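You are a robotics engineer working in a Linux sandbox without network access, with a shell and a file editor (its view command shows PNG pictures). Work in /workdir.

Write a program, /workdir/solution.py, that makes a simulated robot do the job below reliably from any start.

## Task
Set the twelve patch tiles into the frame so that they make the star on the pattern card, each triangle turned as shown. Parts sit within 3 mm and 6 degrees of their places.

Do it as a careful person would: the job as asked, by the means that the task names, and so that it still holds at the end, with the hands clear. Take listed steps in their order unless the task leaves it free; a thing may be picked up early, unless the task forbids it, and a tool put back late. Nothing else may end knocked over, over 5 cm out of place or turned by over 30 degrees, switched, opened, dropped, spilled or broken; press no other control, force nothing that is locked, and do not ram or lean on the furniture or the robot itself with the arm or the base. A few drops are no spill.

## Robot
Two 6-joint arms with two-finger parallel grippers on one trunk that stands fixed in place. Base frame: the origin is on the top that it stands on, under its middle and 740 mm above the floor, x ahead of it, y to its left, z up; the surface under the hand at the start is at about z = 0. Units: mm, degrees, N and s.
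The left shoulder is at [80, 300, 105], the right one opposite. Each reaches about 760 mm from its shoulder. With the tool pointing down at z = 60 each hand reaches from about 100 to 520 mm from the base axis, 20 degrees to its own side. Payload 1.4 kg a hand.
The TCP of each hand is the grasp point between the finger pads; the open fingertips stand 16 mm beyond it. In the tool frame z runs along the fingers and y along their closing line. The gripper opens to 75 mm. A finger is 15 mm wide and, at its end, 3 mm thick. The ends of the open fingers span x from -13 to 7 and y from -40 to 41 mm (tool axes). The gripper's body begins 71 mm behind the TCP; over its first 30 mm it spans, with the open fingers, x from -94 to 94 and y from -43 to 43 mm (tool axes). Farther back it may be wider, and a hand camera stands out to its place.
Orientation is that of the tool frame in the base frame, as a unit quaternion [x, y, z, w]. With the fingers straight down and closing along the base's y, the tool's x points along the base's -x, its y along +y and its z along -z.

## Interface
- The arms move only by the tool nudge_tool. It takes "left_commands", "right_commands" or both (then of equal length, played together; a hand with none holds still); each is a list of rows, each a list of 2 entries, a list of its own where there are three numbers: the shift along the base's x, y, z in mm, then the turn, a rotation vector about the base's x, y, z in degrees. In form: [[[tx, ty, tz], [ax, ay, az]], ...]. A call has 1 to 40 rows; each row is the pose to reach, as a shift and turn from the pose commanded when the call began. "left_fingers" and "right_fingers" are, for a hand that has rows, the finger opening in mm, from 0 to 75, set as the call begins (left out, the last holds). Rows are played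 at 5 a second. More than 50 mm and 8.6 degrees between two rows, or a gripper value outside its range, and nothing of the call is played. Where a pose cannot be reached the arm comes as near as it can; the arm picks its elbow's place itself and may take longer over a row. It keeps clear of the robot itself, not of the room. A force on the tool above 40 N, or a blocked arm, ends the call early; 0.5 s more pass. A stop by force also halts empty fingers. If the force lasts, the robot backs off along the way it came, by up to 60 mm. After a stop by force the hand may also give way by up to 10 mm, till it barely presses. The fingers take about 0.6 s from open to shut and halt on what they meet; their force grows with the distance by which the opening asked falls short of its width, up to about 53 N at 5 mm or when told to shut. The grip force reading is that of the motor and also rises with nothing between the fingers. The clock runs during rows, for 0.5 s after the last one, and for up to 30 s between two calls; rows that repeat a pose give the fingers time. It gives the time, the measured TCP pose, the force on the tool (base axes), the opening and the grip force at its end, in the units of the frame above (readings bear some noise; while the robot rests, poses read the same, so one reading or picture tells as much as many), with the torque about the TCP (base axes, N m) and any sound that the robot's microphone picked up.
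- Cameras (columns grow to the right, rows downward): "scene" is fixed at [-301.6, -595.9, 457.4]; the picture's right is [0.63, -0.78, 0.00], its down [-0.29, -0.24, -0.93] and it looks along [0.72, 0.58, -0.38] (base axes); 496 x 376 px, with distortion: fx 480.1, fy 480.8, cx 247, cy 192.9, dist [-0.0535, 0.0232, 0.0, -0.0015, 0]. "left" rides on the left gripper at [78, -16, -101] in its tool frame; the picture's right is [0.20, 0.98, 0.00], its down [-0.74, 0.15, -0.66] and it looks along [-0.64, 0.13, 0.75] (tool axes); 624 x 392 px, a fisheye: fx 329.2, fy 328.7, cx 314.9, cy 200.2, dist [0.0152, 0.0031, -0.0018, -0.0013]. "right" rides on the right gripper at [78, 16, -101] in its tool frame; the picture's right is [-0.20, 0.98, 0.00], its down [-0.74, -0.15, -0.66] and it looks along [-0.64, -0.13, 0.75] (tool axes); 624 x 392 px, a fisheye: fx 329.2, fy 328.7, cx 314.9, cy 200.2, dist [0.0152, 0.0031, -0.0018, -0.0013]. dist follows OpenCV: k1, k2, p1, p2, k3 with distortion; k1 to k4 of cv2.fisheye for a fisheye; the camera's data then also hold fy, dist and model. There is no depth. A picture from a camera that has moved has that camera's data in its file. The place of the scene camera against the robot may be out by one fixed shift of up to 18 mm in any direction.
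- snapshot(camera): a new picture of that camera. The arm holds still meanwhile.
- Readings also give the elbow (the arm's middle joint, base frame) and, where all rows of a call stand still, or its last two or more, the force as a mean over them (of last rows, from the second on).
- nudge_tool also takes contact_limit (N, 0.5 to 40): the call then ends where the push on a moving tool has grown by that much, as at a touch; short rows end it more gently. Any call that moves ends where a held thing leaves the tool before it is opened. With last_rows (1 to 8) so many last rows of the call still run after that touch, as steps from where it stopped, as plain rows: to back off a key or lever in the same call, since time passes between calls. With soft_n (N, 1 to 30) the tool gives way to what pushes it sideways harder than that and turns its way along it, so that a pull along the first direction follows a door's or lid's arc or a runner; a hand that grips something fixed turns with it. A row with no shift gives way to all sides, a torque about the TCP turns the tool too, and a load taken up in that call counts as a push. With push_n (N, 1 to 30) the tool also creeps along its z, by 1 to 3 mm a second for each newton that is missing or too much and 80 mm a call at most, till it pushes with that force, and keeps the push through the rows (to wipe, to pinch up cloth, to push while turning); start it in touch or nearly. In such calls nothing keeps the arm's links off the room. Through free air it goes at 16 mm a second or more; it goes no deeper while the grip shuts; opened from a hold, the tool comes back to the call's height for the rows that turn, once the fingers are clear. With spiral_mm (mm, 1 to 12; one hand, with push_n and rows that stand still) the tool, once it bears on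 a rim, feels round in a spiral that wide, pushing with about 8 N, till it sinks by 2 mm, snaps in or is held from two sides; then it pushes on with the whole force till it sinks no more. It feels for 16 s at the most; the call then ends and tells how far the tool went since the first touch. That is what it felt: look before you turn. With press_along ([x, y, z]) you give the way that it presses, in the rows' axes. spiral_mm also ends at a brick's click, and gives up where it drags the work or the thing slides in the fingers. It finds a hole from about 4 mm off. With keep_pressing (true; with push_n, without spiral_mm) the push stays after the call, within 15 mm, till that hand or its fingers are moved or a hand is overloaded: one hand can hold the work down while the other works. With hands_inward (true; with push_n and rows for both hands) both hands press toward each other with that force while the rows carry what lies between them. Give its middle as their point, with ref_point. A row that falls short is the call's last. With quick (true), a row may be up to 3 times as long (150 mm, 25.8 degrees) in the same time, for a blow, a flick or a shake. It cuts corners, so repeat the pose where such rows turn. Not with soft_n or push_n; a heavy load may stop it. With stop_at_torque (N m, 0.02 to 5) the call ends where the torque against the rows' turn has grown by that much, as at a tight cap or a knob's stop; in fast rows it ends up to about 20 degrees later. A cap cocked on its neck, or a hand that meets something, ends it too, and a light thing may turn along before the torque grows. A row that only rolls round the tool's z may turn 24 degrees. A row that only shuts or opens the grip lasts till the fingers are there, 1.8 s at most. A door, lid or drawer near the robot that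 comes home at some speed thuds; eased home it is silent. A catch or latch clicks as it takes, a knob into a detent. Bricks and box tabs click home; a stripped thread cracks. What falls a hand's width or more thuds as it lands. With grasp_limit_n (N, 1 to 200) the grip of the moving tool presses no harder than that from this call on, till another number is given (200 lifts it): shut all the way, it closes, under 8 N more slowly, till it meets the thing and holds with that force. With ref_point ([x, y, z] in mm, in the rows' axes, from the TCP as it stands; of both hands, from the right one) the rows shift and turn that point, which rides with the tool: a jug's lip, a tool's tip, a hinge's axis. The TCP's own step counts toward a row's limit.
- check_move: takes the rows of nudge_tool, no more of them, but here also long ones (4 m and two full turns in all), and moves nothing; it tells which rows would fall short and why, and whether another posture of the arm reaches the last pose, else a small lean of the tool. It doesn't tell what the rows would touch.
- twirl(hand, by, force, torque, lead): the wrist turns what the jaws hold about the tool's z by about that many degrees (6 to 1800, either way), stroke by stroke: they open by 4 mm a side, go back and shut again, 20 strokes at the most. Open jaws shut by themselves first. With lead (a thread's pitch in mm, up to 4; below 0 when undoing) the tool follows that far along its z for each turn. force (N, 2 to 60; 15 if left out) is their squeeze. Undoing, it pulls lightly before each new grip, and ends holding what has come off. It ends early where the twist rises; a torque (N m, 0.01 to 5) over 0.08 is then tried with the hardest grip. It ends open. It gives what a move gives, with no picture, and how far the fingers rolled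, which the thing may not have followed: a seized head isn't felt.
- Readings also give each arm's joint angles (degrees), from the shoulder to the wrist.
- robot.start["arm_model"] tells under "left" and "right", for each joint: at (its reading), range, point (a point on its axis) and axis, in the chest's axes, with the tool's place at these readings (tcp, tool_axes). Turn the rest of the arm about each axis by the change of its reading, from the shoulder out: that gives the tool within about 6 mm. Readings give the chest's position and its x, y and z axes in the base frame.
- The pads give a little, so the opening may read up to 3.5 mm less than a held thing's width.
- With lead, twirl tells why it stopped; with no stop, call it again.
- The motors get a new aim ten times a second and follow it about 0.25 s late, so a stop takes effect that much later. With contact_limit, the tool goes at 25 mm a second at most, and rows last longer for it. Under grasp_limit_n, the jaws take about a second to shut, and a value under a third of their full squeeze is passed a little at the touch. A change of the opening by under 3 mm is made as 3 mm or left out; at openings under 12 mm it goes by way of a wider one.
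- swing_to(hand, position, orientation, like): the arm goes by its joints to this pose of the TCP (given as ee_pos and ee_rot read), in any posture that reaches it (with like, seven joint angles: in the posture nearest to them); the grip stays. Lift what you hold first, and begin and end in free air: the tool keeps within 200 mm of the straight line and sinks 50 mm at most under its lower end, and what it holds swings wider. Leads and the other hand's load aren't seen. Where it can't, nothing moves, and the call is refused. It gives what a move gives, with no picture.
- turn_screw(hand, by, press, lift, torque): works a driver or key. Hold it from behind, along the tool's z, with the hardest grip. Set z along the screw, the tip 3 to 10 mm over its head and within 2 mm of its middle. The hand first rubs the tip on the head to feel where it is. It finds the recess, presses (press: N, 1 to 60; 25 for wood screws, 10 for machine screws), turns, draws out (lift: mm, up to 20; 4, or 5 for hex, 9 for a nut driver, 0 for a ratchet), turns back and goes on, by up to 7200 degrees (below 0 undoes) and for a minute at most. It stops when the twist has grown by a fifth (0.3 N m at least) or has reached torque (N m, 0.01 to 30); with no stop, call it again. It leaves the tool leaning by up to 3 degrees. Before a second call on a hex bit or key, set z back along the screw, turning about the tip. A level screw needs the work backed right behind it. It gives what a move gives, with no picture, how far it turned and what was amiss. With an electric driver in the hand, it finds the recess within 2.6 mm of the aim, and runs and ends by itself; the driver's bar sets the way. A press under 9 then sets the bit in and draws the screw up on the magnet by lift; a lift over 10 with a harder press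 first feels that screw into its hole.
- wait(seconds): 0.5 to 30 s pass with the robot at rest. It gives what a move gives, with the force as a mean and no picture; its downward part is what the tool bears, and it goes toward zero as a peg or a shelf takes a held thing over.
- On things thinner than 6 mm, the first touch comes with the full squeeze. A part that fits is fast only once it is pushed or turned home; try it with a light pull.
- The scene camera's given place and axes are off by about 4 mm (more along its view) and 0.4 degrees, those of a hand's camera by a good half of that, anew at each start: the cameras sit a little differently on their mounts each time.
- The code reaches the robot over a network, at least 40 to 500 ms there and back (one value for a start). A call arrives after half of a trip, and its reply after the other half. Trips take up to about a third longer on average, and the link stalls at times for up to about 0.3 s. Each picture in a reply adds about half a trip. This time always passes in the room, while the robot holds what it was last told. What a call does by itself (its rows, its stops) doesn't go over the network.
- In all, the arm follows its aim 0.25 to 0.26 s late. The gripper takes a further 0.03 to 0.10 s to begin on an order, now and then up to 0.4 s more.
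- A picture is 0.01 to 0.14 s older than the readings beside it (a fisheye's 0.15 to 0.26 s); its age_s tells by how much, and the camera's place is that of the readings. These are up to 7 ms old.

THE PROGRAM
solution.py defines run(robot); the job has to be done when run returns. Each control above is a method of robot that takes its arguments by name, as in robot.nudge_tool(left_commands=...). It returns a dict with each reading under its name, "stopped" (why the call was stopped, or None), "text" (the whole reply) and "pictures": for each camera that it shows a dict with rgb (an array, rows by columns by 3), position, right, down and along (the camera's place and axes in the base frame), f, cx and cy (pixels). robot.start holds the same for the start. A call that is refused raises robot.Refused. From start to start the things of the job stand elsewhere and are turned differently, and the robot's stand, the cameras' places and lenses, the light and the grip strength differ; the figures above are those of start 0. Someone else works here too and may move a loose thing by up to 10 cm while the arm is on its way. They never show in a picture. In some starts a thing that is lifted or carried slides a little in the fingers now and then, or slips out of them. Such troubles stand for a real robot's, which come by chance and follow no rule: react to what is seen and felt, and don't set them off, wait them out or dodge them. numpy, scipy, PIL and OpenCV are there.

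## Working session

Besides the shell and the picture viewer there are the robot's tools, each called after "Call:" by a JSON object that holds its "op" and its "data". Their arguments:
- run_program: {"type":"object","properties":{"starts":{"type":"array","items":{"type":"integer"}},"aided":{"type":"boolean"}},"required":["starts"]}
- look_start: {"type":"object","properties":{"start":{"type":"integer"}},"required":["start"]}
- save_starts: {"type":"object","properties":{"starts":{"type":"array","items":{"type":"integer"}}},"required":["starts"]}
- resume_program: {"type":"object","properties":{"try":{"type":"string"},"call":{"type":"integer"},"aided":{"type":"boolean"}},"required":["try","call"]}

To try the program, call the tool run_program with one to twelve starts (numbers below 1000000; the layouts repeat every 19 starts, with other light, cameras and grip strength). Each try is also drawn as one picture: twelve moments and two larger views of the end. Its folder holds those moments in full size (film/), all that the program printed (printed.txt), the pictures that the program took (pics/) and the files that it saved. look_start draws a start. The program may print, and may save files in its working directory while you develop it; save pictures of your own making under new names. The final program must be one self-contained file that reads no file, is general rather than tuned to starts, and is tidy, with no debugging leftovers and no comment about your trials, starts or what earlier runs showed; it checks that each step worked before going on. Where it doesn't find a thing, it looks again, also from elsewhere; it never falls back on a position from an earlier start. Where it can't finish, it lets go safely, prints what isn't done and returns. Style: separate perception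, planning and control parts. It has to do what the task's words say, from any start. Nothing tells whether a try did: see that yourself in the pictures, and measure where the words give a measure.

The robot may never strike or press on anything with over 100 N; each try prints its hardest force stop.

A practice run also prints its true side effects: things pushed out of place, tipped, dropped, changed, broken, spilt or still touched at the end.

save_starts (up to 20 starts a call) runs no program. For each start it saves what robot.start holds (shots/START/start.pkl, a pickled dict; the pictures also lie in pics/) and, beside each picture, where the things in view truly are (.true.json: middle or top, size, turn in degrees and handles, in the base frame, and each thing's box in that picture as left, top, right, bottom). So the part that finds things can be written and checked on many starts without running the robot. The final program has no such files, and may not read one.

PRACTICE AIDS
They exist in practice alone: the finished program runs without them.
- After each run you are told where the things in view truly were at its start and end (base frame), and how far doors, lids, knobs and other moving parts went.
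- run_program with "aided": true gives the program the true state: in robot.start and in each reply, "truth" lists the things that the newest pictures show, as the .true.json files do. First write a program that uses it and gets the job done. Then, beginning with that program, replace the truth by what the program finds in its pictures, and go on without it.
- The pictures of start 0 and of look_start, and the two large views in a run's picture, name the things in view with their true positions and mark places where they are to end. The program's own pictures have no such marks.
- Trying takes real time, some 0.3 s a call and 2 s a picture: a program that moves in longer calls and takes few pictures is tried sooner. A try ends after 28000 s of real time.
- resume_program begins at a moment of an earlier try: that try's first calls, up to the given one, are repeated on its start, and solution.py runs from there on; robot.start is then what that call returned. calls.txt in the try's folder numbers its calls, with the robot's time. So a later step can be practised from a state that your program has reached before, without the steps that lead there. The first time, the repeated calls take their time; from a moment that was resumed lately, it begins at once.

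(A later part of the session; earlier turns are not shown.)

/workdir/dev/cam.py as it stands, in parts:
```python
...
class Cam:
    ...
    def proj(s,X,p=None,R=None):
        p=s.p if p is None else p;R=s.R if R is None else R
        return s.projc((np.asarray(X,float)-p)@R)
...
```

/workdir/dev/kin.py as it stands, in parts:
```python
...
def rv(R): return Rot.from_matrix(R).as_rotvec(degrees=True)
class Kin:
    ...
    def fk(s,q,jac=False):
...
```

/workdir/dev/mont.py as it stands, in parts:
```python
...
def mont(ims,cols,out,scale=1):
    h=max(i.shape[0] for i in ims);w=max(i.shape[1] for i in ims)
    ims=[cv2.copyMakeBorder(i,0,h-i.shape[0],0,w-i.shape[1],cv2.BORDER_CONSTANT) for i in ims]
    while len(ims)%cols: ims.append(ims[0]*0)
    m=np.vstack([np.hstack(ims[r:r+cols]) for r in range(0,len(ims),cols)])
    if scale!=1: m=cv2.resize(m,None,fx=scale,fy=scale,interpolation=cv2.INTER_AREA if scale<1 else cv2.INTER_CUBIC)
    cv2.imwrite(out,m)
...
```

View /tmp/m0.png

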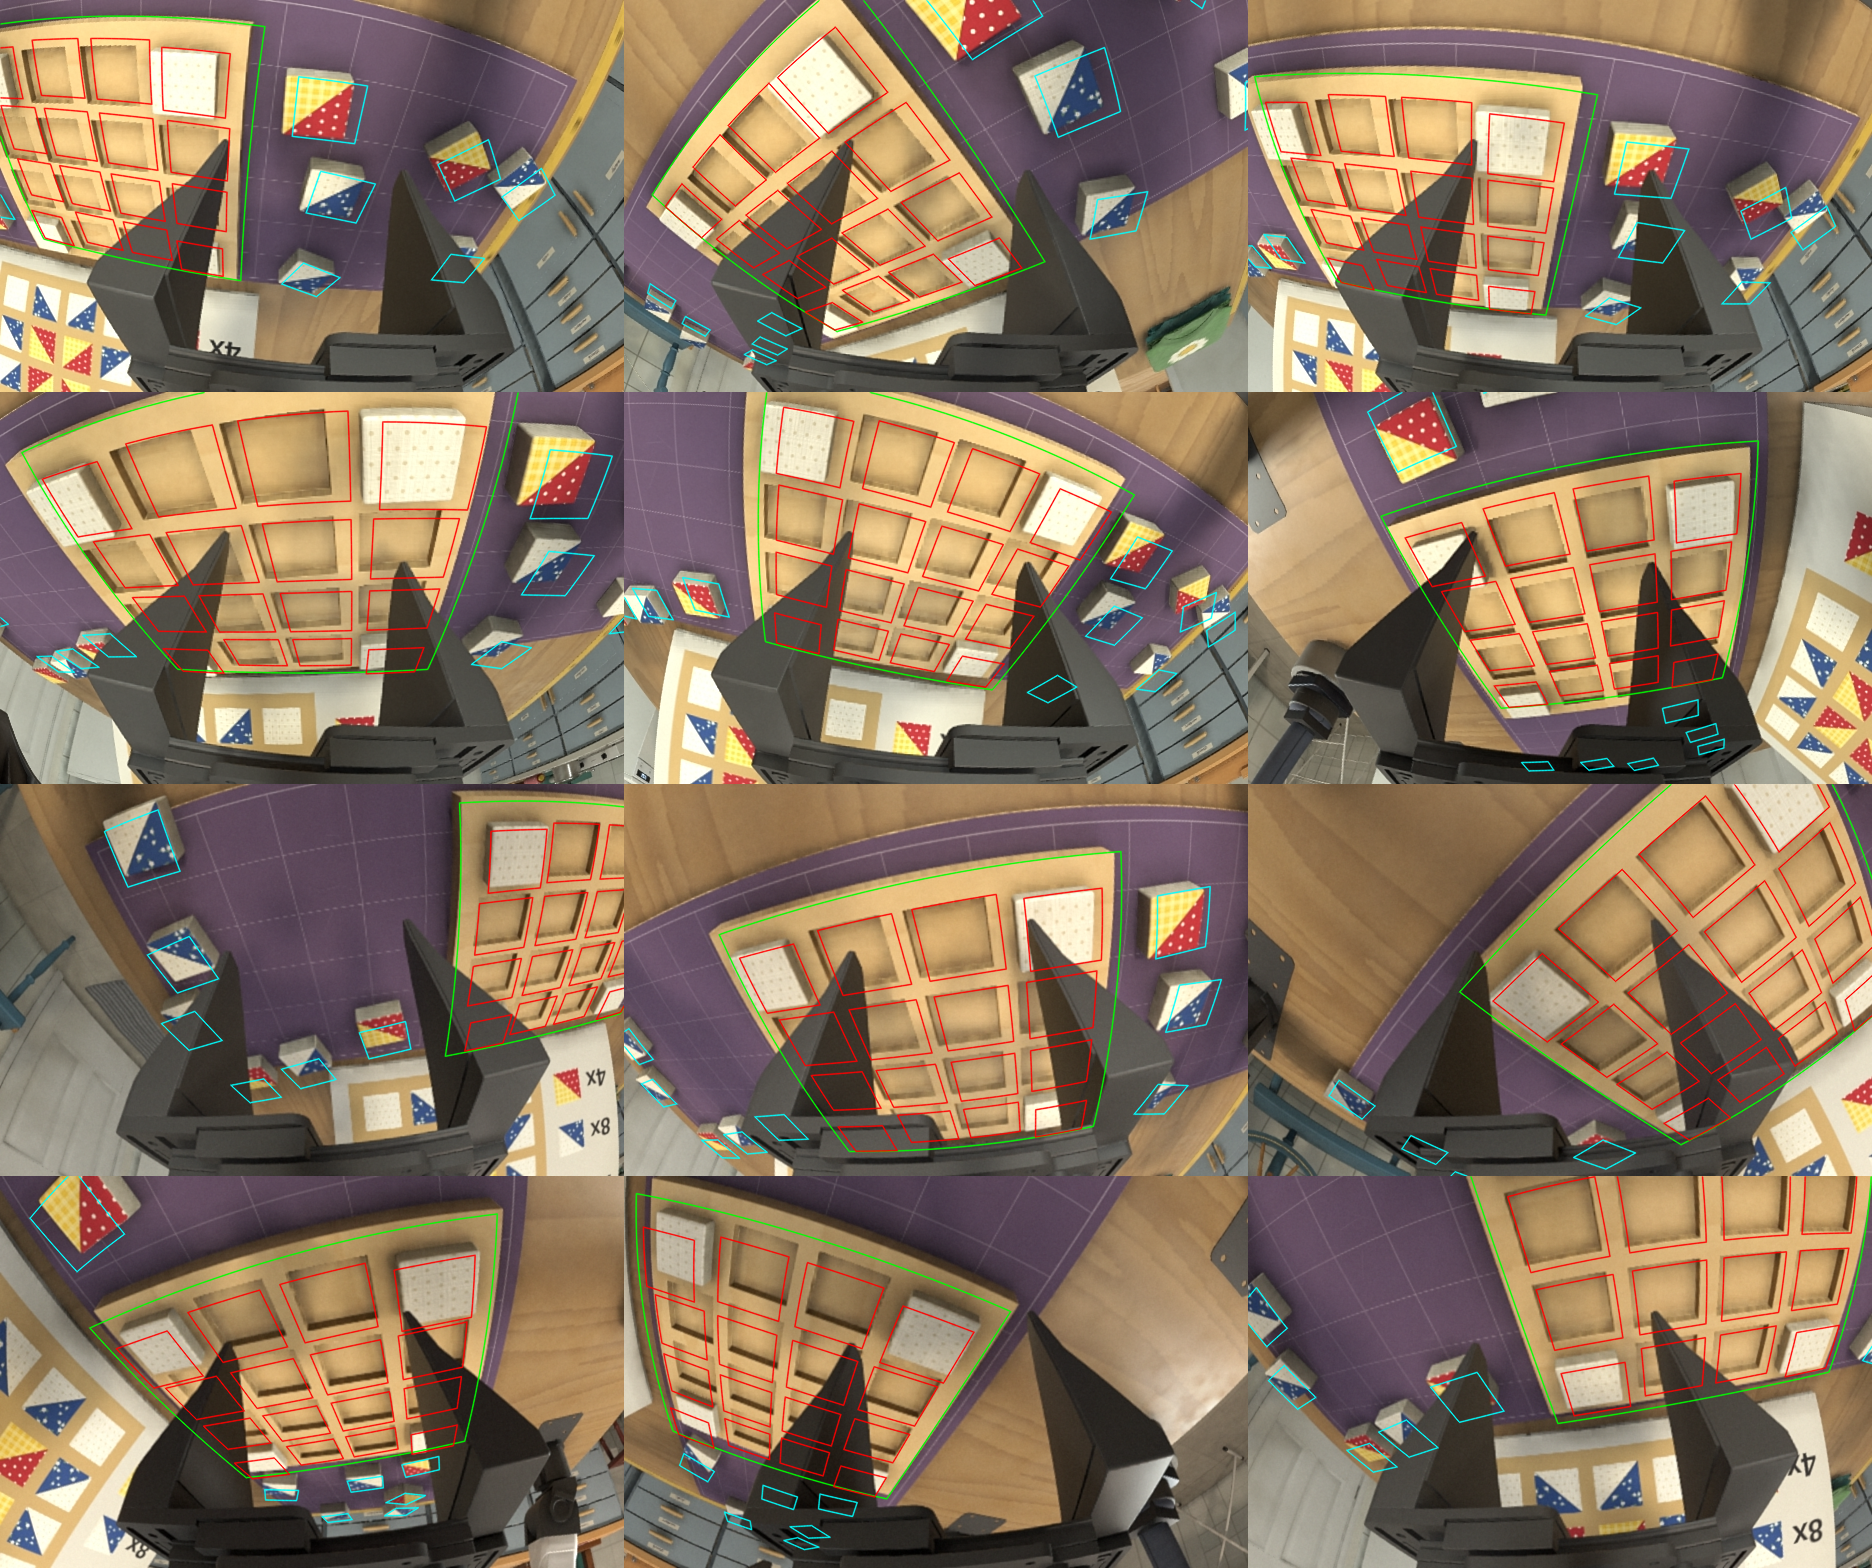

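```bash
cd /workdir && python3 - <<'E'
import cv2,numpy as np
a=cv2.imread('runs/004_start0/pics/016_left.png')[0:200,200:624]
b=cv2.imread('runs/004_start0/pics/029_left.png')[0:200,200:624]
cv2.imwrite('/tmp/m0.png',cv2.resize(np.vstack([a,b]),None,fx=3.5,fy=3.5,interpolation=cv2.INTER_CUBIC))
E
```

```text
(no output)
```

View /tmp/m0.png

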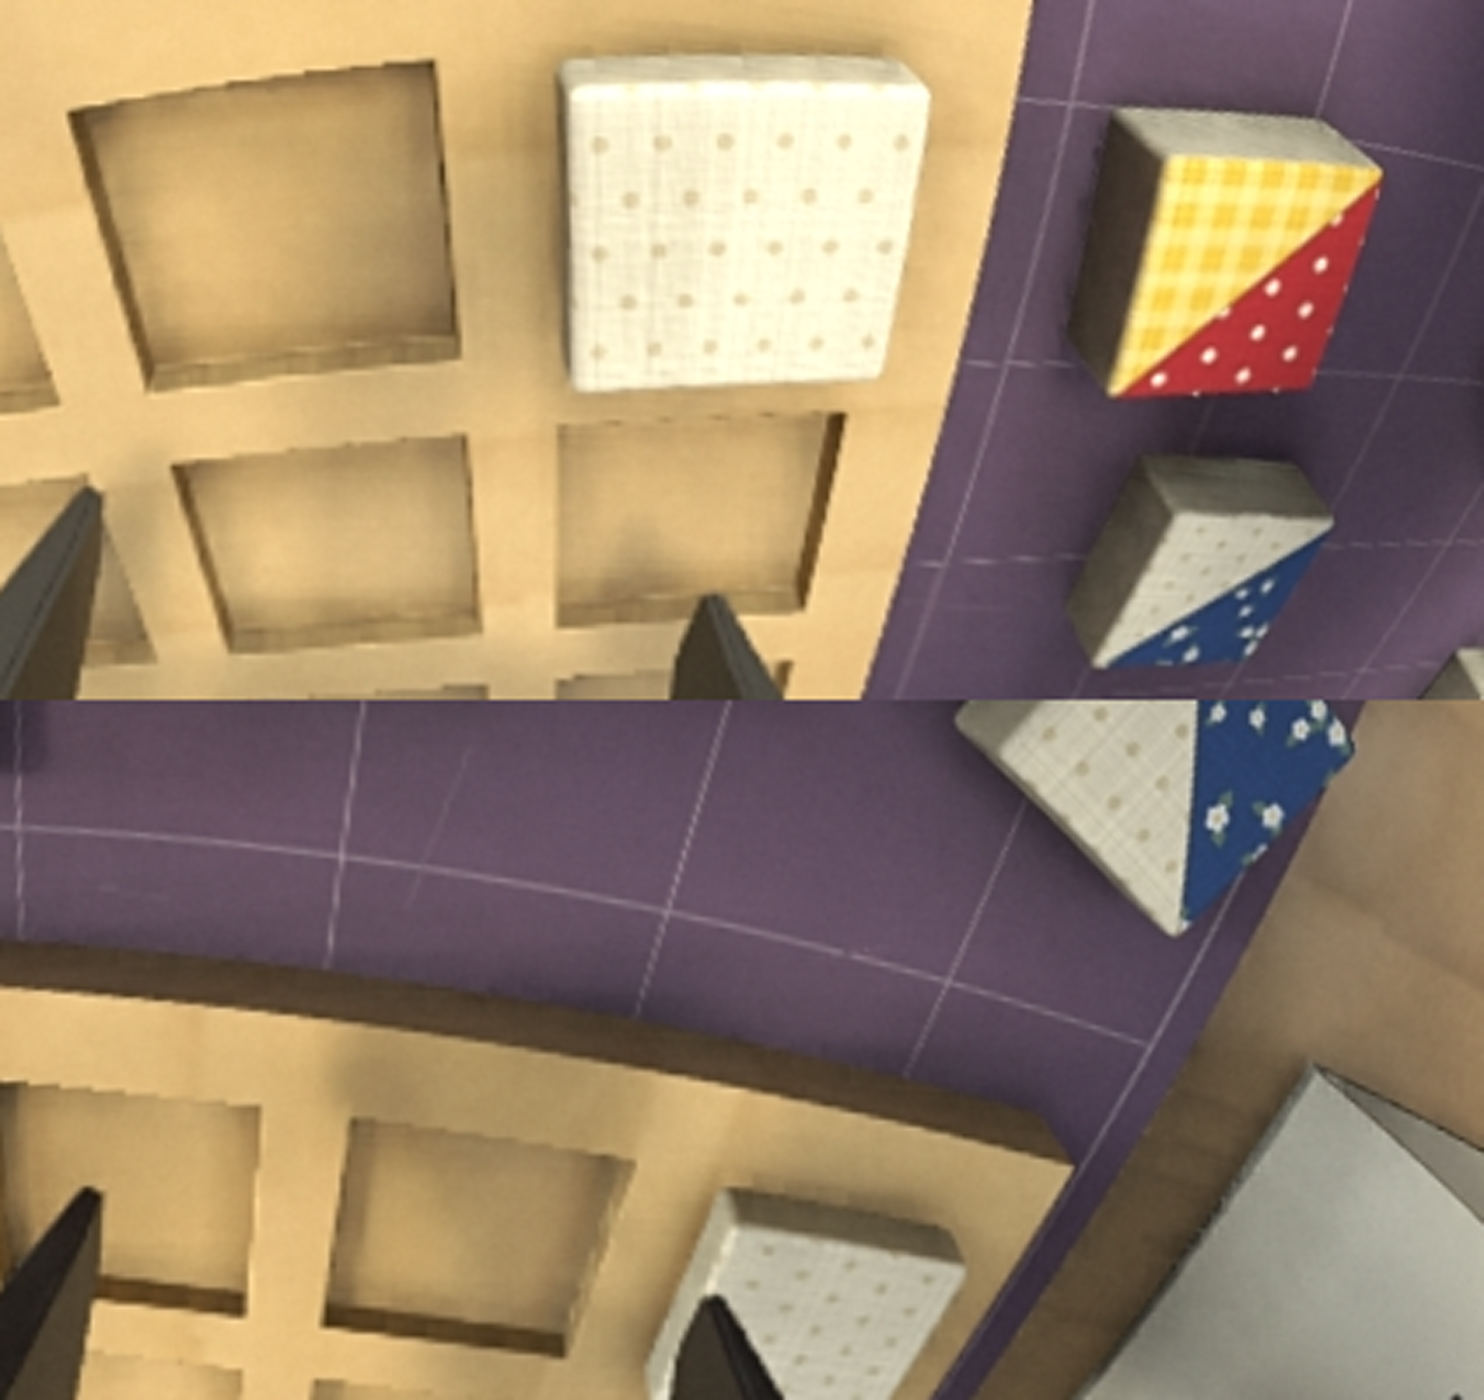

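```bash
cd /workdir/dev && cat > fit0.py <<'E'
from cam import *
from scipy.ndimage import map_coordinates
from scipy.optimize import least_squares
def sample(img,uv):
    sh=uv.shape[:-1];m=uv.reshape(-1,2).astype(np.float32)
    n=len(m);pad=(-n)%1024
    m=np.vstack([m,np.zeros((pad,2),np.float32)]).reshape(-1,1024,2)
    o=cv2.remap(img,m[...,0],m[...,1],cv2.INTER_LINEAR,borderMode=cv2.BORDER_REPLICATE)
    return o.reshape((-1,)+img.shape[2:])[:n].reshape(sh+img.shape[2:])
def finger_mask(rgb):
    f=cv2.GaussianBlur(rgb.astype(np.float32),(0,0),1)
    mx=f.max(2);d=(mx<120)&((mx-f.min(2))<14+.1*mx)&(f[...,2]<=f[...,1]+5)
    d=cv2.morphologyEx(d.astype(np.uint8),cv2.MORPH_OPEN,np.ones((3,3)))
    n,l=cv2.connectedComponents(d);return l==l[385,312]
SIDES=np.array([[1,0],[0,1],[-1,0],[0,-1.]])
def model(g,campos):
    # returns points, tangents, outward normal, kind
    P=[];T=[];N=[];K=[]
    def add(c,w,z,k,n,m,sides=range(4)):
        for s in sides:
            nn=SIDES[s];t=np.array([-nn[1],nn[0]])
            for u in np.linspace(-w/2+m,w/2-m,n):
                P.append([*(c+nn*w/2+t*u),z]);T.append([*t,0]);N.append([*nn,0]);K.append(k)
    for s in range(4):
        vis=campos[:2]@SIDES[s]>130
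        add(np.zeros(2),260,8 if vis else g['top'],0,40,6,[s])
        if campos[:2]@SIDES[s]>160: add(np.zeros(2),260,g['top'],3,40,6,[s])
    for i in range(4):
        for j in range(4):
            c=np.array([i-1.5,j-1.5])*g['pitch']
            if i in(0,3) and j in(0,3):
                for s in range(4):
                    vis=(campos[:2]-c)@SIDES[s]>22
                    add(c,g['cw2'] if vis else g['cw'],g['top'] if vis else g['cz'],4 if vis else 2,7,5,[s])
            else:
                add(c,g['pocket'],g['top'],1,7,5)
                for s in range(4):
                    if (campos[:2]-c)@SIDES[s]<-60: add(c,g['pocket'],g['floor'],5,5,10,[s])
    return map(np.array,(P,T,N,K))
def measure(c,F,p,R,P,T,N,K,rng,mask):
    uv=c.proj(P,p,R);t=c.proj(P+T*.5,p,R)-uv;t/=np.linalg.norm(t,axis=1)[:,None]
    n=np.c_[-t[:,1],t[:,0]];n*=np.sign(((c.proj(P+N*.5,p,R)-uv)*n).sum(1))[:,None]
    s=np.arange(-rng-1,rng+1.01,.5)
    pts=uv[:,None,None]+n[:,None,None]*s[None,:,None,None]+t[:,None,None]*np.arange(-2,3)[None,None,:,None]
    prof=sample(F,pts).mean(2)
    bad=sample(mask,pts[:,:,2])>0
    d=prof[:,3:]-prof[:,:-3];sm=(s[3:]+s[:-3])/2
    lum=d.mean(2)
    sc=np.select([K[:,None]==0,K[:,None]==1,np.isin(K,(2,4))[:,None],K[:,None]==3,K[:,None]==5],[d[...,2]-d[...,1],lum,(d[...,0]-d[...,2])*1.5,-lum,-lum])
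    sc[bad[:,3:]|bad[:,:-3]]=0
    i=(sc*np.exp(-.5*(sm/rng)**2))[:,1:-1].argmax(1)+1;r=np.arange(len(P))
    a,b,cc=sc[r,i-1],sc[r,i],sc[r,i+1]
    off=sm[i]+.5*np.clip((a-cc)/np.minimum(2*(a-2*b+cc),-1e-6),-1,1)
    ok=(b>.04)&~bad[:,len(s)//2]&(uv>3).all(1)&(uv<[620,388]).all(1)
    return uv+n*off[:,None],n,ok,b
def fit(c,g,p,R,mask,stages=((35,(0,2,4)),(25,(0,2,4)),(15,(0,2,4)),(8,(0,1,2,4)),(5,(0,1,2,3)),(3,(0,1,2,3)),(2,(0,1,2,3)))):
    F=np.log(c.rgb.astype(np.float32)+10);p0,R0=p,R
    for rng,kinds in stages:
        P,T,N,K=model(g,p)
        m,n,ok,b=measure(c,F,p,R,P,T,N,K,rng,mask);use=ok&np.isin(K,kinds)
        def res(x):
            RR=Rot.from_rotvec(x[3:],degrees=True).as_matrix()@R
            return ((c.proj(P[use],p+x[:3],RR)-m[use])*n[use]).sum(1)
        x=least_squares(lambda x:np.r_[res(x),x/np.r_[[10]*3,[3]*3]*rng/6],np.zeros(6),loss='cauchy',f_scale=rng/5).x
        r=res(x);p=p+x[:3];R=Rot.from_rotvec(x[3:],degrees=True).as_matrix()@R
    return p,R,dict(P=P,K=K,N=N,m=m,n=n,ok=ok,r=r)
E
cat > t1.py <<'E'
from fit0 import *;from mont import mont
import pickle
L=pickle.load(open('../runs/004_start0/log.pkl','rb'))
g=dict(top=24,pitch=60,pocket=47,cw=44.5,cw2=45,cz=36.5,floor=18)
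S=[e for e in L if e['kind']=='snap'];C=np.array([345,30,0.])
for e in S:
    c=e['c']=Cam(e['o']['pictures'][e['h']]);e['mask']=cv2.dilate(finger_mask(c.rgb).astype(np.uint8),np.ones((7,7)))
    e['p'],e['R'],e['d']=fit(c,g,c.p-C,c.R,e['mask'])
keys=list(g)
for it in range(5):
    H=np.zeros((len(keys),)*2);bb=np.zeros(len(keys))
    for e in S:
        c=e['c'];p,R,d=fit(c,g,e['p'],e['R'],e['mask'],((3,(0,1,2,3)),(2,(0,1,2,3))));e['p'],e['R'],e['d']=p,R,d
        ok=d['ok']
        def res(x,gg):
            P=list(model(gg,p))[0]
            if len(P)!=len(ok):return None
            return ((c.proj(P[ok],p+x[:3],Rot.from_rotvec(x[3:],degrees=True).as_matrix()@R)-d['m'][ok])*d['n'][ok]).sum(1)
        r=res(np.zeros(6),g)
        if r is None or np.median(np.abs(r))>.6:continue
        Jp=np.array([res(np.eye(6)[i]*.01,g)-r for i in range(6)]).T/.01
        Jg=np.array([res(np.zeros(6),{**g,k:g[k]+1e-4})-r for k in keys]).T/1e-4
        w=1/np.sqrt(1+(r/.5)**2);Jp*=w[:,None];Jg*=w[:,None];r=r*w
        Q=np.linalg.qr(Jp)[0];Jg-=Q@(Q.T@Jg);r-=Q@(Q.T@r);H+=Jg.T@Jg;bb+=Jg.T@r
    for k,v in zip(keys,np.linalg.solve(H,-bb)):g[k]+=1.5*v
    print({k:round(float(v),2) for k,v in g.items()})
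ims=[]
for e in S:
    c=e['c'];d=e['d'];im=c.rgb[:,:,::-1].copy()
    print(e['h'],d['ok'].sum(),np.median(np.abs(d['r'])).round(2),(np.abs(d['r'])<.7).mean().round(2),(e['p']+C-c.p).round(1),rv(e['R']@c.R.T).round(2))
    for uv,o in zip(c.proj(d['P'],e['p'],e['R']),d['ok']):cv2.circle(im,np.round(uv*16).astype(int),12,(0,0,255) if o else (255,0,0),-1,cv2.LINE_AA,4)
    ims.append(im)
mont(ims[2:8]+ims[21:27],3,'/tmp/m0.png')
pickle.dump([dict(h=e['h'],p=e['p']+C,R=e['R'],cp=e['c'].p,cR=e['c'].R,last=e['last'],q=np.median(np.abs(e['d']['r']))) for e in S],open('poses0.pkl','wb'))
E
time python3 t1.py
```

```text
{'top': 23.65, 'pitch': 59.8, 'pocket': 45.82, 'cw': 44.53, 'cw2': 44.35, 'cz': 35.32, 'floor': 17.52}
{'top': 23.34, 'pitch': 59.68, 'pocket': 45.9, 'cw': 44.57, 'cw2': 43.38, 'cz': 34.8, 'floor': 17.11}
{'top': 23.18, 'pitch': 59.67, 'pocket': 45.87, 'cw': 44.59, 'cw2': 42.81, 'cz': 34.61, 'floor': 16.95}
{'top': 23.12, 'pitch': 59.66, 'pocket': 45.87, 'cw': 44.59, 'cw2': 42.48, 'cz': 34.55, 'floor': 16.88}
{'top': 23.1, 'pitch': 59.66, 'pocket': 45.86, 'cw': 44.58, 'cw2': 42.25, 'cz': 34.54, 'floor': 16.86}
left 360 0.15 0.93 [ 1.7 -0.1  1.8] [ 1.62  1.48 -1.13]
left 448 0.16 0.86 [1.2 0.8 2. ] [ 1.82  1.24 -1.14]
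left 548 0.2 0.86 [ 0.5 -0.8 -0.6] [ 2.78  0.27 -0.95]
left 525 0.25 0.85 [2.4 0.4 1.7] [ 2.88 -0.18 -0.87]
left 541 0.2 0.87 [ 2.1  0.7 -4.4] [ 2.87 -0.53 -0.96]
left 536 0.22 0.87 [ 1.4  1.9 -4.2] [ 3.11 -0.76 -0.72]
left 569 0.19 0.87 [ 1.5  1.1 -8.1] [ 3.03 -1.04 -0.91]
left 553 0.33 0.88 [ 3.5 -2.3  3. ] [ 2.74 -0.25 -1.11]
left 431 0.16 0.89 [ 0.8  0.2 -9.5] [ 2.92 -0.8  -0.93]
left 462 0.24 0.94 [ 3.4 -4.3  3.2] [ 2.79 -0.48 -1.29]
left 520 0.27 0.85 [3.  0.6 2.4] [ 2.69  0.   -0.9 ]
left 362 0.14 0.99 [ 4.5  0.6 -0. ] [ 3.1  -1.47 -0.85]
left 457 0.2 0.95 [ 2.2  1.2 -0.3] [ 3.19 -0.84 -0.92]
left 349 0.15 0.98 [-2.8 -2.9 -9.1] [ 2.8  -0.04 -1.26]
left 496 0.31 0.81 [4.6 0.8 3.1] [ 2.75 -0.79 -0.83]
left 474 0.18 0.97 [ -0.4  -1.7 -10.2] [ 3.02 -0.38 -0.91]
left 373 0.16 0.98 [ 0.5 -1.5 -1.4] [ 2.73  0.25 -1.19]
left 502 0.16 0.91 [ 2.2 -0.4  1. ] [ 3.03 -0.57 -0.85]
left 389 0.17 0.99 [ 0.1  0.7 -4.5] [ 2.98 -0.34 -0.69]
right 177 0.36 0.72 [ 44.  -16.7  -3.4] [1.06 4.28 6.83]
right 283 0.15 0.92 [-1.  -0.7 -6.1] [-1.21 -2.1   0.77]
right 467 0.16 0.9 [-2.3  1.3 -5.7] [-0.67 -2.51  0.87]
right 450 0.19 0.86 [-6.2  3.2 -9.4] [ 0.46 -2.85  0.91]
right 465 0.13 0.89 [-6.2  2.9 -6.9] [-0.13 -2.86  0.74]
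right 529 0.28 0.83 [-1.6  5.4 -1.7] [-0.17 -2.23  0.7 ]
right 565 0.28 0.87 [-2.3  7.   0.5] [ 0.15 -2.12  0.61]
right 416 0.13 0.97 [-4.4  3.9 -7. ] [-0.48 -2.5   0.84]
right 471 0.19 0.91 [-3.5  3.7 -8.5] [-0.08 -2.82  0.82]
right 552 0.22 0.76 [-3.   4.1 -6.4] [ 0.51 -2.28  0.62]
right 554 0.28 0.81 [-2.4  4.8 -3.4] [-0.32 -2.46  0.32]
right 450 0.18 0.96 [-5.7  2.6 -6.1] [-0.42 -2.63  0.57]
right 495 0.18 0.94 [-3.   7.9 -1.3] [ 0.26 -2.03  0.62]
right 532 0.2 0.84 [-6.   4.  -5.6] [ 0.52 -2.51  0.72]
right 465 0.2 0.89 [-2.8  3.3 -6.6] [-0.27 -2.54  0.69]
right 561 0.2 0.87 [-4.1  4.1 -8.2] [ 0.47 -2.38  0.7 ]
right 393 0.2 0.83 [-2.4  6.5 -1.6] [-0.41 -2.18  0.48]
right 405 0.14 0.91 [-2.3  5.6 -7.5] [ 0.67 -2.19  0.9 ]
right 413 0.18 0.92 [-3.2  3.8 -7.1] [-0.36 -2.49  0.63]
real	0m23.532s
user	0m23.525s
sys	0m0.427s
```

View /tmp/m0.png

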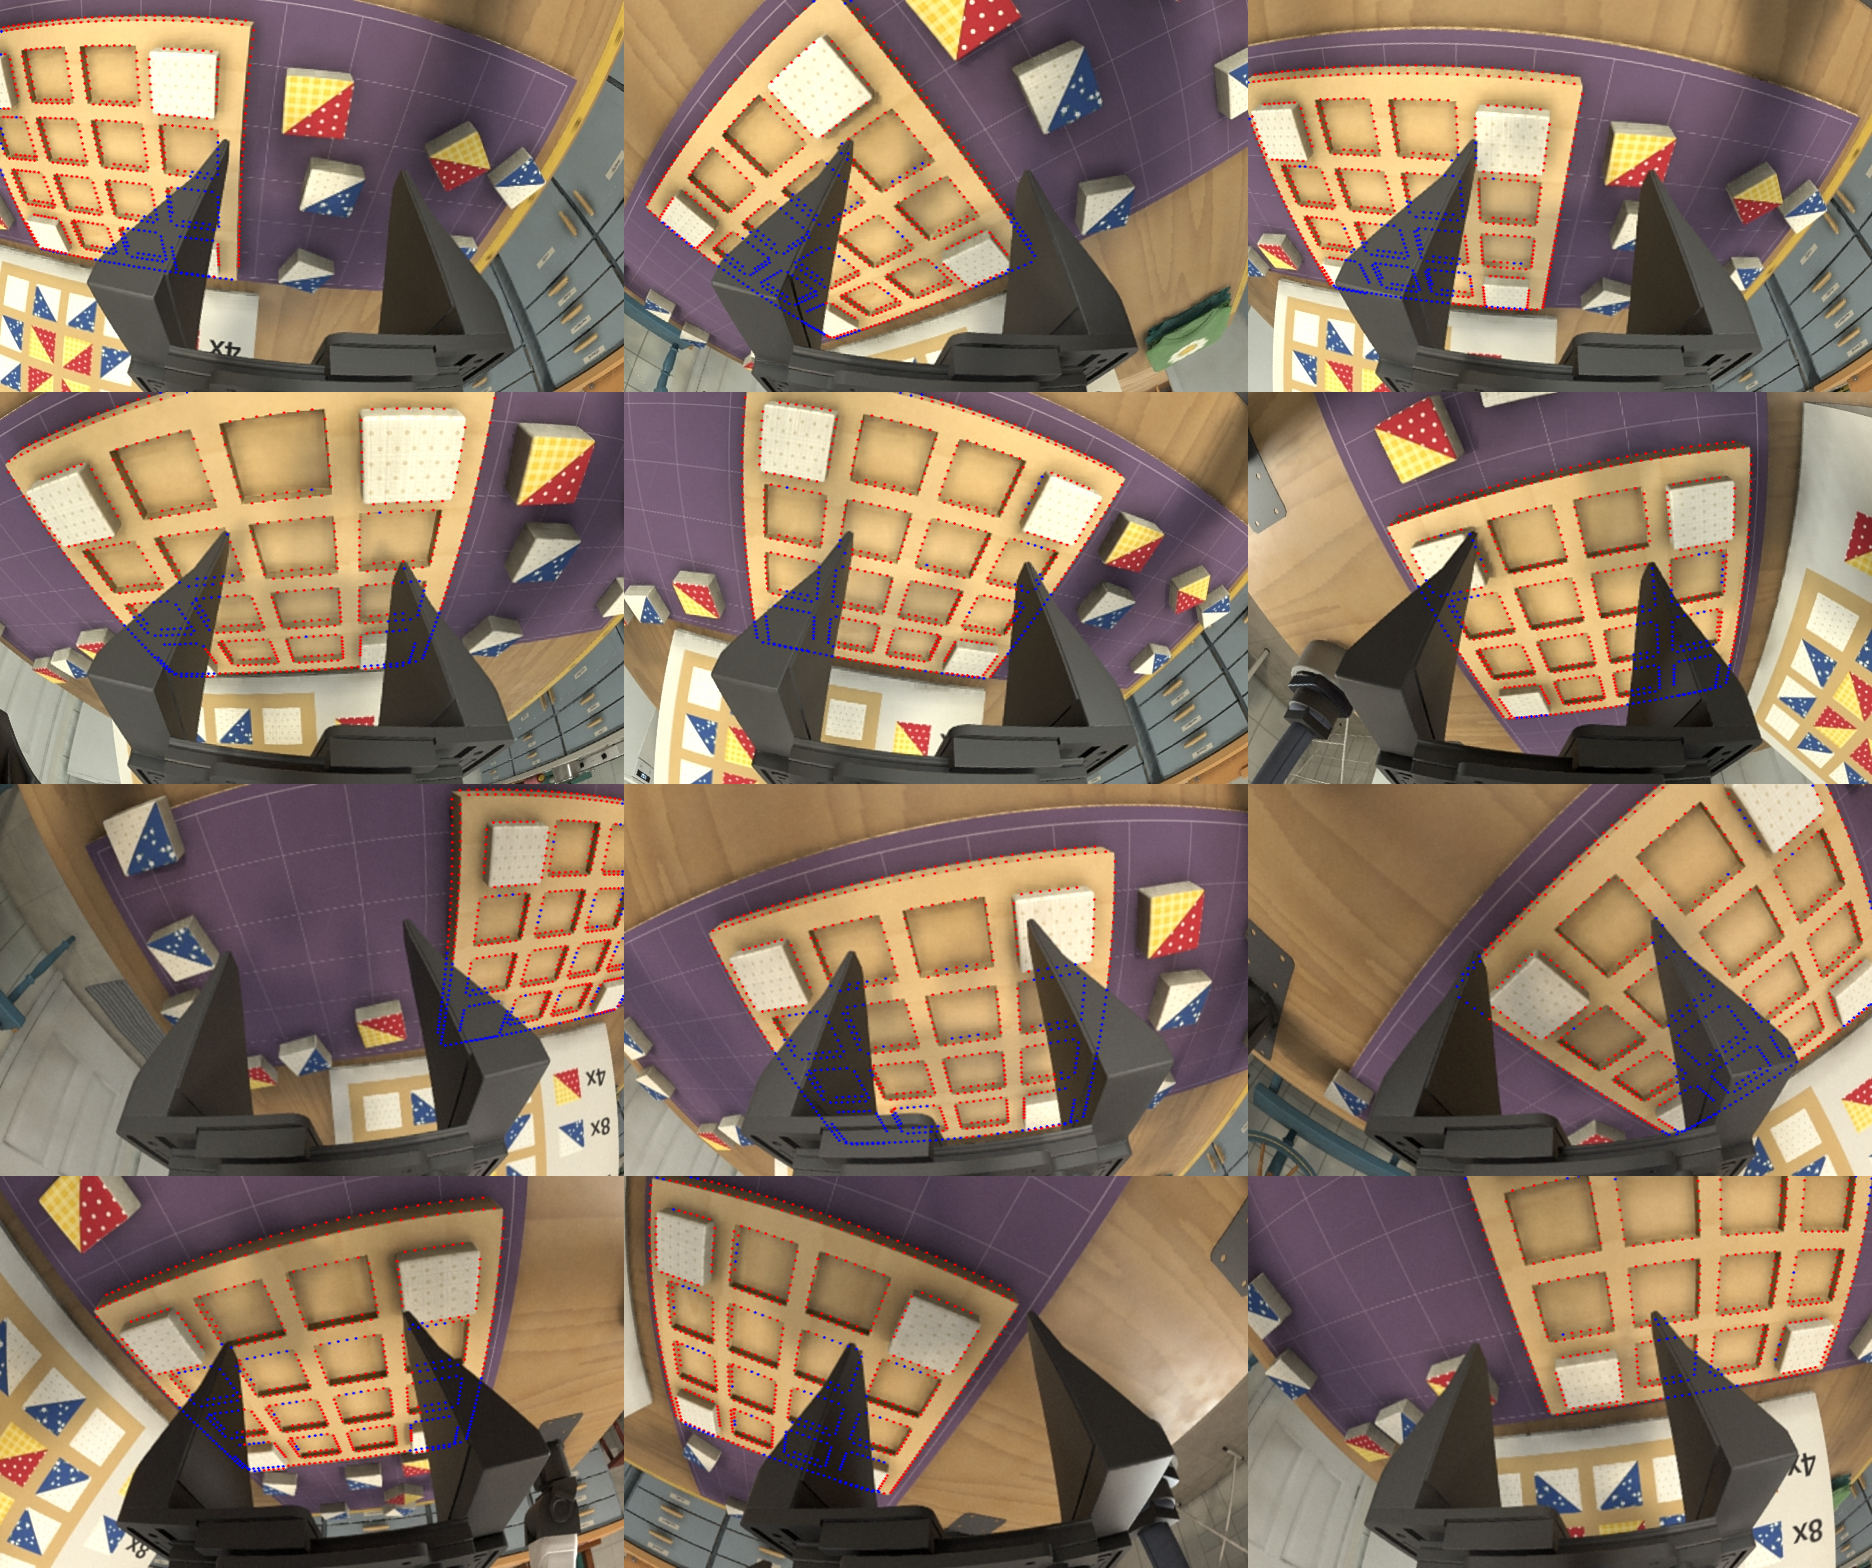

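```bash
cd /workdir/dev && cat > t2.py <<'E'
from cam import *
import pickle
from scipy.optimize import least_squares
np.set_printoptions(suppress=True,linewidth=200,precision=2)
L=pickle.load(open('../runs/004_start0/log.pkl','rb'));st=L[0]['o']
D=pickle.load(open('poses0.pkl','rb'))
for h in('left','right'):
    k=Kin(st,h);d=[e for e in D if e['h']==h and np.linalg.norm(e['p']-e['cp'])<20]
    rows=[]
    for e in d:
        q=np.array(e['last'][h+'_joint angles'])[k.idx]
        p,R,J,P,A=k.fk(q,True)
        Jc=np.vstack([np.cross(A,e['cp']-P).T*np.pi/180,A.T])
        err=np.r_[e['p']-e['cp'],rv(e['R']@e['cR'].T)]
        # gravity torques
        ms=[(2,(P[1]+P[2])/2,1.3,1),(3,(P[2]+P[3])/2,1.0,2),(4,P[4],.4,3),(6,p-R[:,2]*110,1.,5)]
        tau=np.array([sum(np.cross(c-P[j],[0,0,-9.8*m])@A[j]/1000 for _,c,m,l in ms if l>=j) for j in range(6)])
        rows.append((q,Jc,err,tau,e['cR']))
        print(q,np.linalg.solve(Jc,err),tau)
    W=np.array([1,1,1,4,4,4.])
    for name in('off','off+mount','off+mount+base','off+mount+grav','off+mount+gain','off+mount+grav+gain','off+mount+grav+gain+base'):
        As=[];bs=[]
        for q,Jc,err,tau,cR in rows:
            cols=[Jc*2]
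            if 'mount' in name:
                M=np.zeros((6,6));M[:3,:3]=cR*2;M[3:,3:]=cR*.3;cols.append(M)
            if 'base' in name: cols.append(np.eye(6)[:,:3]*2)
            if 'grav' in name: cols.append((Jc*tau)[:,1:4]*.3)
            if 'gain' in name: cols.append(Jc*(q-k.at)*.02)
            As.append(np.hstack(cols)*W[:,None]);bs.append(err*W)
        Am=np.vstack(As);b=np.concatenate(bs)
        x=np.linalg.solve(Am.T@Am+.25*np.eye(Am.shape[1]),Am.T@b)
        r=(b-Am@x).reshape(-1,6)/W
        print(h,name,'rms',np.sqrt((r**2).mean(0)),x)
E
python3 t2.py
```

```text
[ -0.1   2.4 101.1  76.6  89.9  -0.2] [ 0.88  1.22 -1.08  1.33  1.62 -0.25] [ 0.    4.75  4.42 -0.28 -0.   -0.  ]
[ -0.1 -14.7 116.3  78.3  89.9  -0.3] [ 1.03  1.   -0.71  0.95  1.82 -0.11] [ 0.    2.42  4.42 -0.27 -0.   -0.  ]
[ 23.1  -3.9 107.1  76.7  89.5  22.8] [ 1.16  1.12 -0.95  1.17  2.45  0.2 ] [ 0.    3.92  4.46 -0.24  0.17 -0.  ]
[ 32.   11.9  96.7  71.8  89.9 -12.3] [ 0.55  1.13 -0.99  1.24  2.53 -0.3 ] [ 0.    6.03  4.4  -0.28 -0.09 -0.  ]
[ 38.1  -2.4 109.7  72.7  89.7  35.3] [ 0.58  1.32 -0.66  0.69  2.59 -0.38] [ 0.    4.16  4.49 -0.2   0.25 -0.  ]
[ 45.6  10.9 101.7  58.7  94.8  28.7] [ 0.5   1.21 -0.71  1.13  2.65 -0.63] [0.   6.15 4.66 0.02 0.16 0.  ]
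[48.5 20.3 79.3 80.3 90.2 55.1] [ 0.36  1.3  -0.77  1.05  2.78 -0.55] [ 0.    7.33  4.59 -0.09  0.35  0.  ]
[ 36.   13.   91.4  75.9  90.2 -78.1] [ 0.58  1.2  -0.83  1.04  2.37 -0.52] [ 0.    6.53  4.75  0.06 -0.42 -0.  ]
[ 43.   -1.4 110.2  71.4  89.9  91. ] [ 0.46  1.34 -0.54  0.61  2.69 -0.46] [0.   4.64 4.83 0.16 0.43 0.  ]
[ 39.9  35.7  67.7  81.9  98.5 -59.2] [ 0.66  1.56 -1.73  1.53  2.5  -0.41] [ 0.    9.1   4.49 -0.2  -0.45 -0.  ]
[ 29.2  14.5  96.2  65.   81.3 -62.7] [ 0.42  1.08 -0.77  1.11  2.31 -0.66] [ 0.    6.72  4.74  0.08 -0.29 -0.  ]
[ 60.1  23.9  71.5  77.4  83.1 -43.4] [ 0.2   1.41 -0.66  1.33  2.72 -1.  ] [ 0.    7.89  4.69  0.04 -0.23 -0.  ]
[ 47.7  23.3  87.6  59.4  87.3 -15.1] [ 0.51  1.33 -0.98  1.49  2.66 -0.87] [ 0.    7.79  4.67  0.01 -0.09 -0.  ]
[28.9 34.6 61.5 83.9 90.1 83.9] [ 0.91  1.28 -1.19  1.22  2.47 -0.35] [0.   9.24 4.76 0.11 0.43 0.  ]
[ 44.7   3.3 109.9  67.2  89.9 -53. ] [ 0.06  1.13 -0.54  0.79  2.51 -0.75] [ 0.    4.97  4.52 -0.11 -0.34 -0.  ]
[34.9 31.7 71.6 76.2 80.  93.4] [ 0.47  1.46 -1.47  1.51  2.69 -0.48] [0.   9.04 4.89 0.19 0.52 0.  ]
[26.9 29.6 77.3 73.3 89.9 15.5] [ 0.88  1.41 -1.61  1.65  2.33 -0.3 ] [ 0.    8.32  4.42 -0.27  0.12 -0.  ]
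[ 38.4  16.3  90.1  73.7  89.9 -12.9] [ 0.65  1.2  -0.96  1.19  2.73 -0.2 ] [ 0.    6.64  4.42 -0.27 -0.1  -0.  ]
[38.4 29.  71.2 71.1 94.5 28. ] [ 0.59  1.17 -0.91  1.29  2.5  -0.48] [ 0.    8.53  4.7   0.02  0.16 -0.  ]
left off rms [0.99 1.44 1.11 0.33 0.12 0.15] [ 0.29  0.6  -0.43  0.56  1.24 -0.22]
left off+mount rms [0.97 1.28 1.15 0.32 0.11 0.14] [ 0.27  0.65 -0.23  0.33  1.26 -0.25 -0.16  0.56 -1.02 -0.05 -0.24 -0.16]
left off+mount+base rms [0.64 0.7  0.94 0.32 0.14 0.14] [ 0.31  0.25  0.06  0.47  1.26 -0.22 -0.03  1.   -1.53 -0.21 -0.22 -0.24  1.71 -1.08 -1.64]
left off+mount+grav rms [1.   1.27 0.98 0.33 0.12 0.14] [ 0.27  0.76 -1.18  0.32  1.27 -0.25 -0.17  0.5  -1.06  0.02 -0.25 -0.18 -0.11  1.36  0.04]
left off+mount+gain rms [0.7  0.94 1.02 0.32 0.14 0.21] [ 0.5   0.63 -0.21  0.31  1.26 -0.23 -0.09  0.63 -0.98 -0.13 -0.22 -0.2  -0.6  -0.19 -0.   -0.22 -0.06  0.04]
left off+mount+grav+gain rms [0.69 0.93 0.93 0.33 0.13 0.21] [ 0.5  -0.09 -0.88  0.29  1.26 -0.23 -0.1   0.66 -1.04  0.03 -0.23 -0.2   0.6   0.97  0.06 -0.6  -1.38  0.05 -0.09 -0.05  0.04]
left off+mount+grav+gain+base rms [0.55 0.69 0.83 0.31 0.11 0.15] [ 0.38 -0.3  -0.79  0.36  1.26 -0.23 -0.01  0.9  -1.33 -0.08 -0.19 -0.23  1.64 -1.15 -1.21  0.43  1.39 -1.03 -0.24 -1.   -0.24 -0.35 -0.15  0.01]
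[ -0.4 -14.8 116.5  78.3  89.8  -0.3] [ 0.66 -1.33  1.26 -2.04  1.19 -0.11] [ 0.    2.4   4.42 -0.28 -0.   -0.  ]
[ 22.9  -4.  107.4  76.7  89.6  23. ] [ 1.25 -1.23  1.16 -1.98  1.59  0.38] [ 0.    3.9   4.45 -0.24  0.17 -0.  ]
[54.6 39.3 61.8 84.8 81.9 54.3] [ 1.25 -1.    2.29 -3.39  2.01  0.55] [ 0.    9.44  4.44 -0.25  0.42  0.  ]
[46.4 15.  98.8 67.9 80.2 80.7] [ 1.4  -0.9   1.51 -2.61  2.14  0.73] [0.   6.71 4.67 0.04 0.51 0.  ]
[ 40.8  14.7  94.1  64.5  83.  -44.6] [ 1.41 -0.61  1.07 -2.1   1.66  0.53] [ 0.    6.72  4.71  0.04 -0.23 -0.  ]
[ 52.7   5.  104.9  70.   89.7 -72.5] [ 1.66 -0.07  0.38 -1.71  1.6   1.05] [ 0.    5.39  4.7   0.03 -0.41  0.  ]
[35.1 29.8 70.  80.1 89.9 36.3] [ 1.3  -1.16  2.1  -2.71  1.83  0.45] [ 0.    8.42  4.5  -0.19  0.26 -0.  ]
[40.9 31.2 72.6 84.8 85.4 28.1] [ 1.16 -0.87  1.7  -2.96  1.84  0.62] [ 0.    8.33  4.24 -0.45  0.24  0.  ]
[60.  13.9 93.7 63.8 94.7 28.8] [ 1.35 -0.31  0.89 -2.12  1.81  0.47] [ 0.    6.6   4.7   0.02  0.16 -0.  ]
[ 39.3  16.   88.3  66.1  87.5 -16.5] [ 1.37 -0.81  1.29 -2.21  1.96  0.73] [ 0.    6.88  4.7   0.01 -0.1   0.  ]
[41.9 41.7 57.8 80.5 90.1 93.2] [ 1.   -1.73  3.47 -3.42  2.07  0.44] [ 0.   10.11  4.86  0.18  0.43 -0.  ]
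[ 60.7  18.2  87.8  74.4  90.  -60.8] [ 1.48  0.33  0.14 -1.69  1.63  0.87] [ 0.    7.09  4.63 -0.07 -0.38 -0.  ]
[ 64.8  29.9  71.5  81.4  99.7 107.1] [ 1.38 -0.49  1.48 -2.4   2.01  0.77] [ 0.    8.83  4.89  0.2   0.31 -0.  ]
[40.3 23.8 85.3 70.8 90.1 27.2] [ 1.16 -0.77  1.37 -2.37  1.85  0.47] [ 0.    7.64  4.45 -0.23  0.2   0.  ]
[60.2 35.5 62.8 81.6 90.  32.1] [ 1.2  -0.48  1.45 -2.57  1.84  0.5 ] [ 0.    9.05  4.47 -0.21  0.23 -0.  ]
[ 45.   50.2  43.6  80.1  82.3 -51.5] [ 1.16 -0.75  1.92 -2.49  1.89  0.49] [ 0.   10.75  4.68  0.06 -0.26  0.  ]
[58.6 35.  72.2 82.8 90.3 -1.6] [ 1.14  0.12  0.45 -2.28  1.46  0.5 ] [ 0.    8.67  4.14 -0.54 -0.02  0.  ]
[39.8 31.6 72.2 76.3 90.  23.8] [ 1.15 -0.86  1.76 -2.58  1.87  0.53] [ 0.    8.59  4.45 -0.24  0.17  0.  ]
right off rms [1.09 1.61 1.29 0.24 0.27 0.13] [ 0.63 -0.27  0.63 -1.17  0.91  0.24]
right off+mount rms [1.13 1.38 1.1  0.2  0.2  0.11] [ 0.68 -0.23  0.58 -1.07  0.97  0.29 -0.34  0.18  0.19 -0.67  0.65  0.89]
right off+mount+base rms [0.54 0.51 0.62 0.17 0.16 0.11] [ 0.25  0.07  0.   -0.81  0.96 -0.11 -0.27  0.72 -0.1  -0.6   0.75  0.72 -3.23  0.9  -1.24]
right off+mount+grav rms [0.89 1.42 0.72 0.17 0.18 0.11] [ 0.68 -0.61  0.37 -0.96  0.97  0.29 -0.35 -0.07  0.56 -0.32  0.65  0.85  0.3   0.2   1.13]
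right off+mount+gain rms [0.91 1.43 0.73 0.19 0.15 0.11] [ 0.68 -0.27  0.43 -0.93  0.95  0.29 -0.34 -0.32  0.91 -0.56  0.65  0.84 -0.    0.52 -0.08 -0.66 -0.81  0.  ]
right off+mount+grav+gain rms [0.88 1.42 0.7  0.18 0.15 0.11] [ 0.68 -0.97  0.4  -0.92  0.95  0.29 -0.34 -0.26  0.83 -0.41  0.64  0.85  0.6   0.05  0.73 -0.01 -0.56 -0.03 -0.42 -0.83  0.01]
right off+mount+grav+gain+base rms [0.45 0.45 0.55 0.15 0.09 0.1 ] [ 0.31 -0.17 -0.17 -0.84  0.95 -0.11 -0.31  0.53  0.15 -0.46  0.7   0.71 -3.02  1.13 -1.13  0.13  0.41  0.54 -0.12 -0.2  -0.32 -0.59 -0.69  0.01]
```

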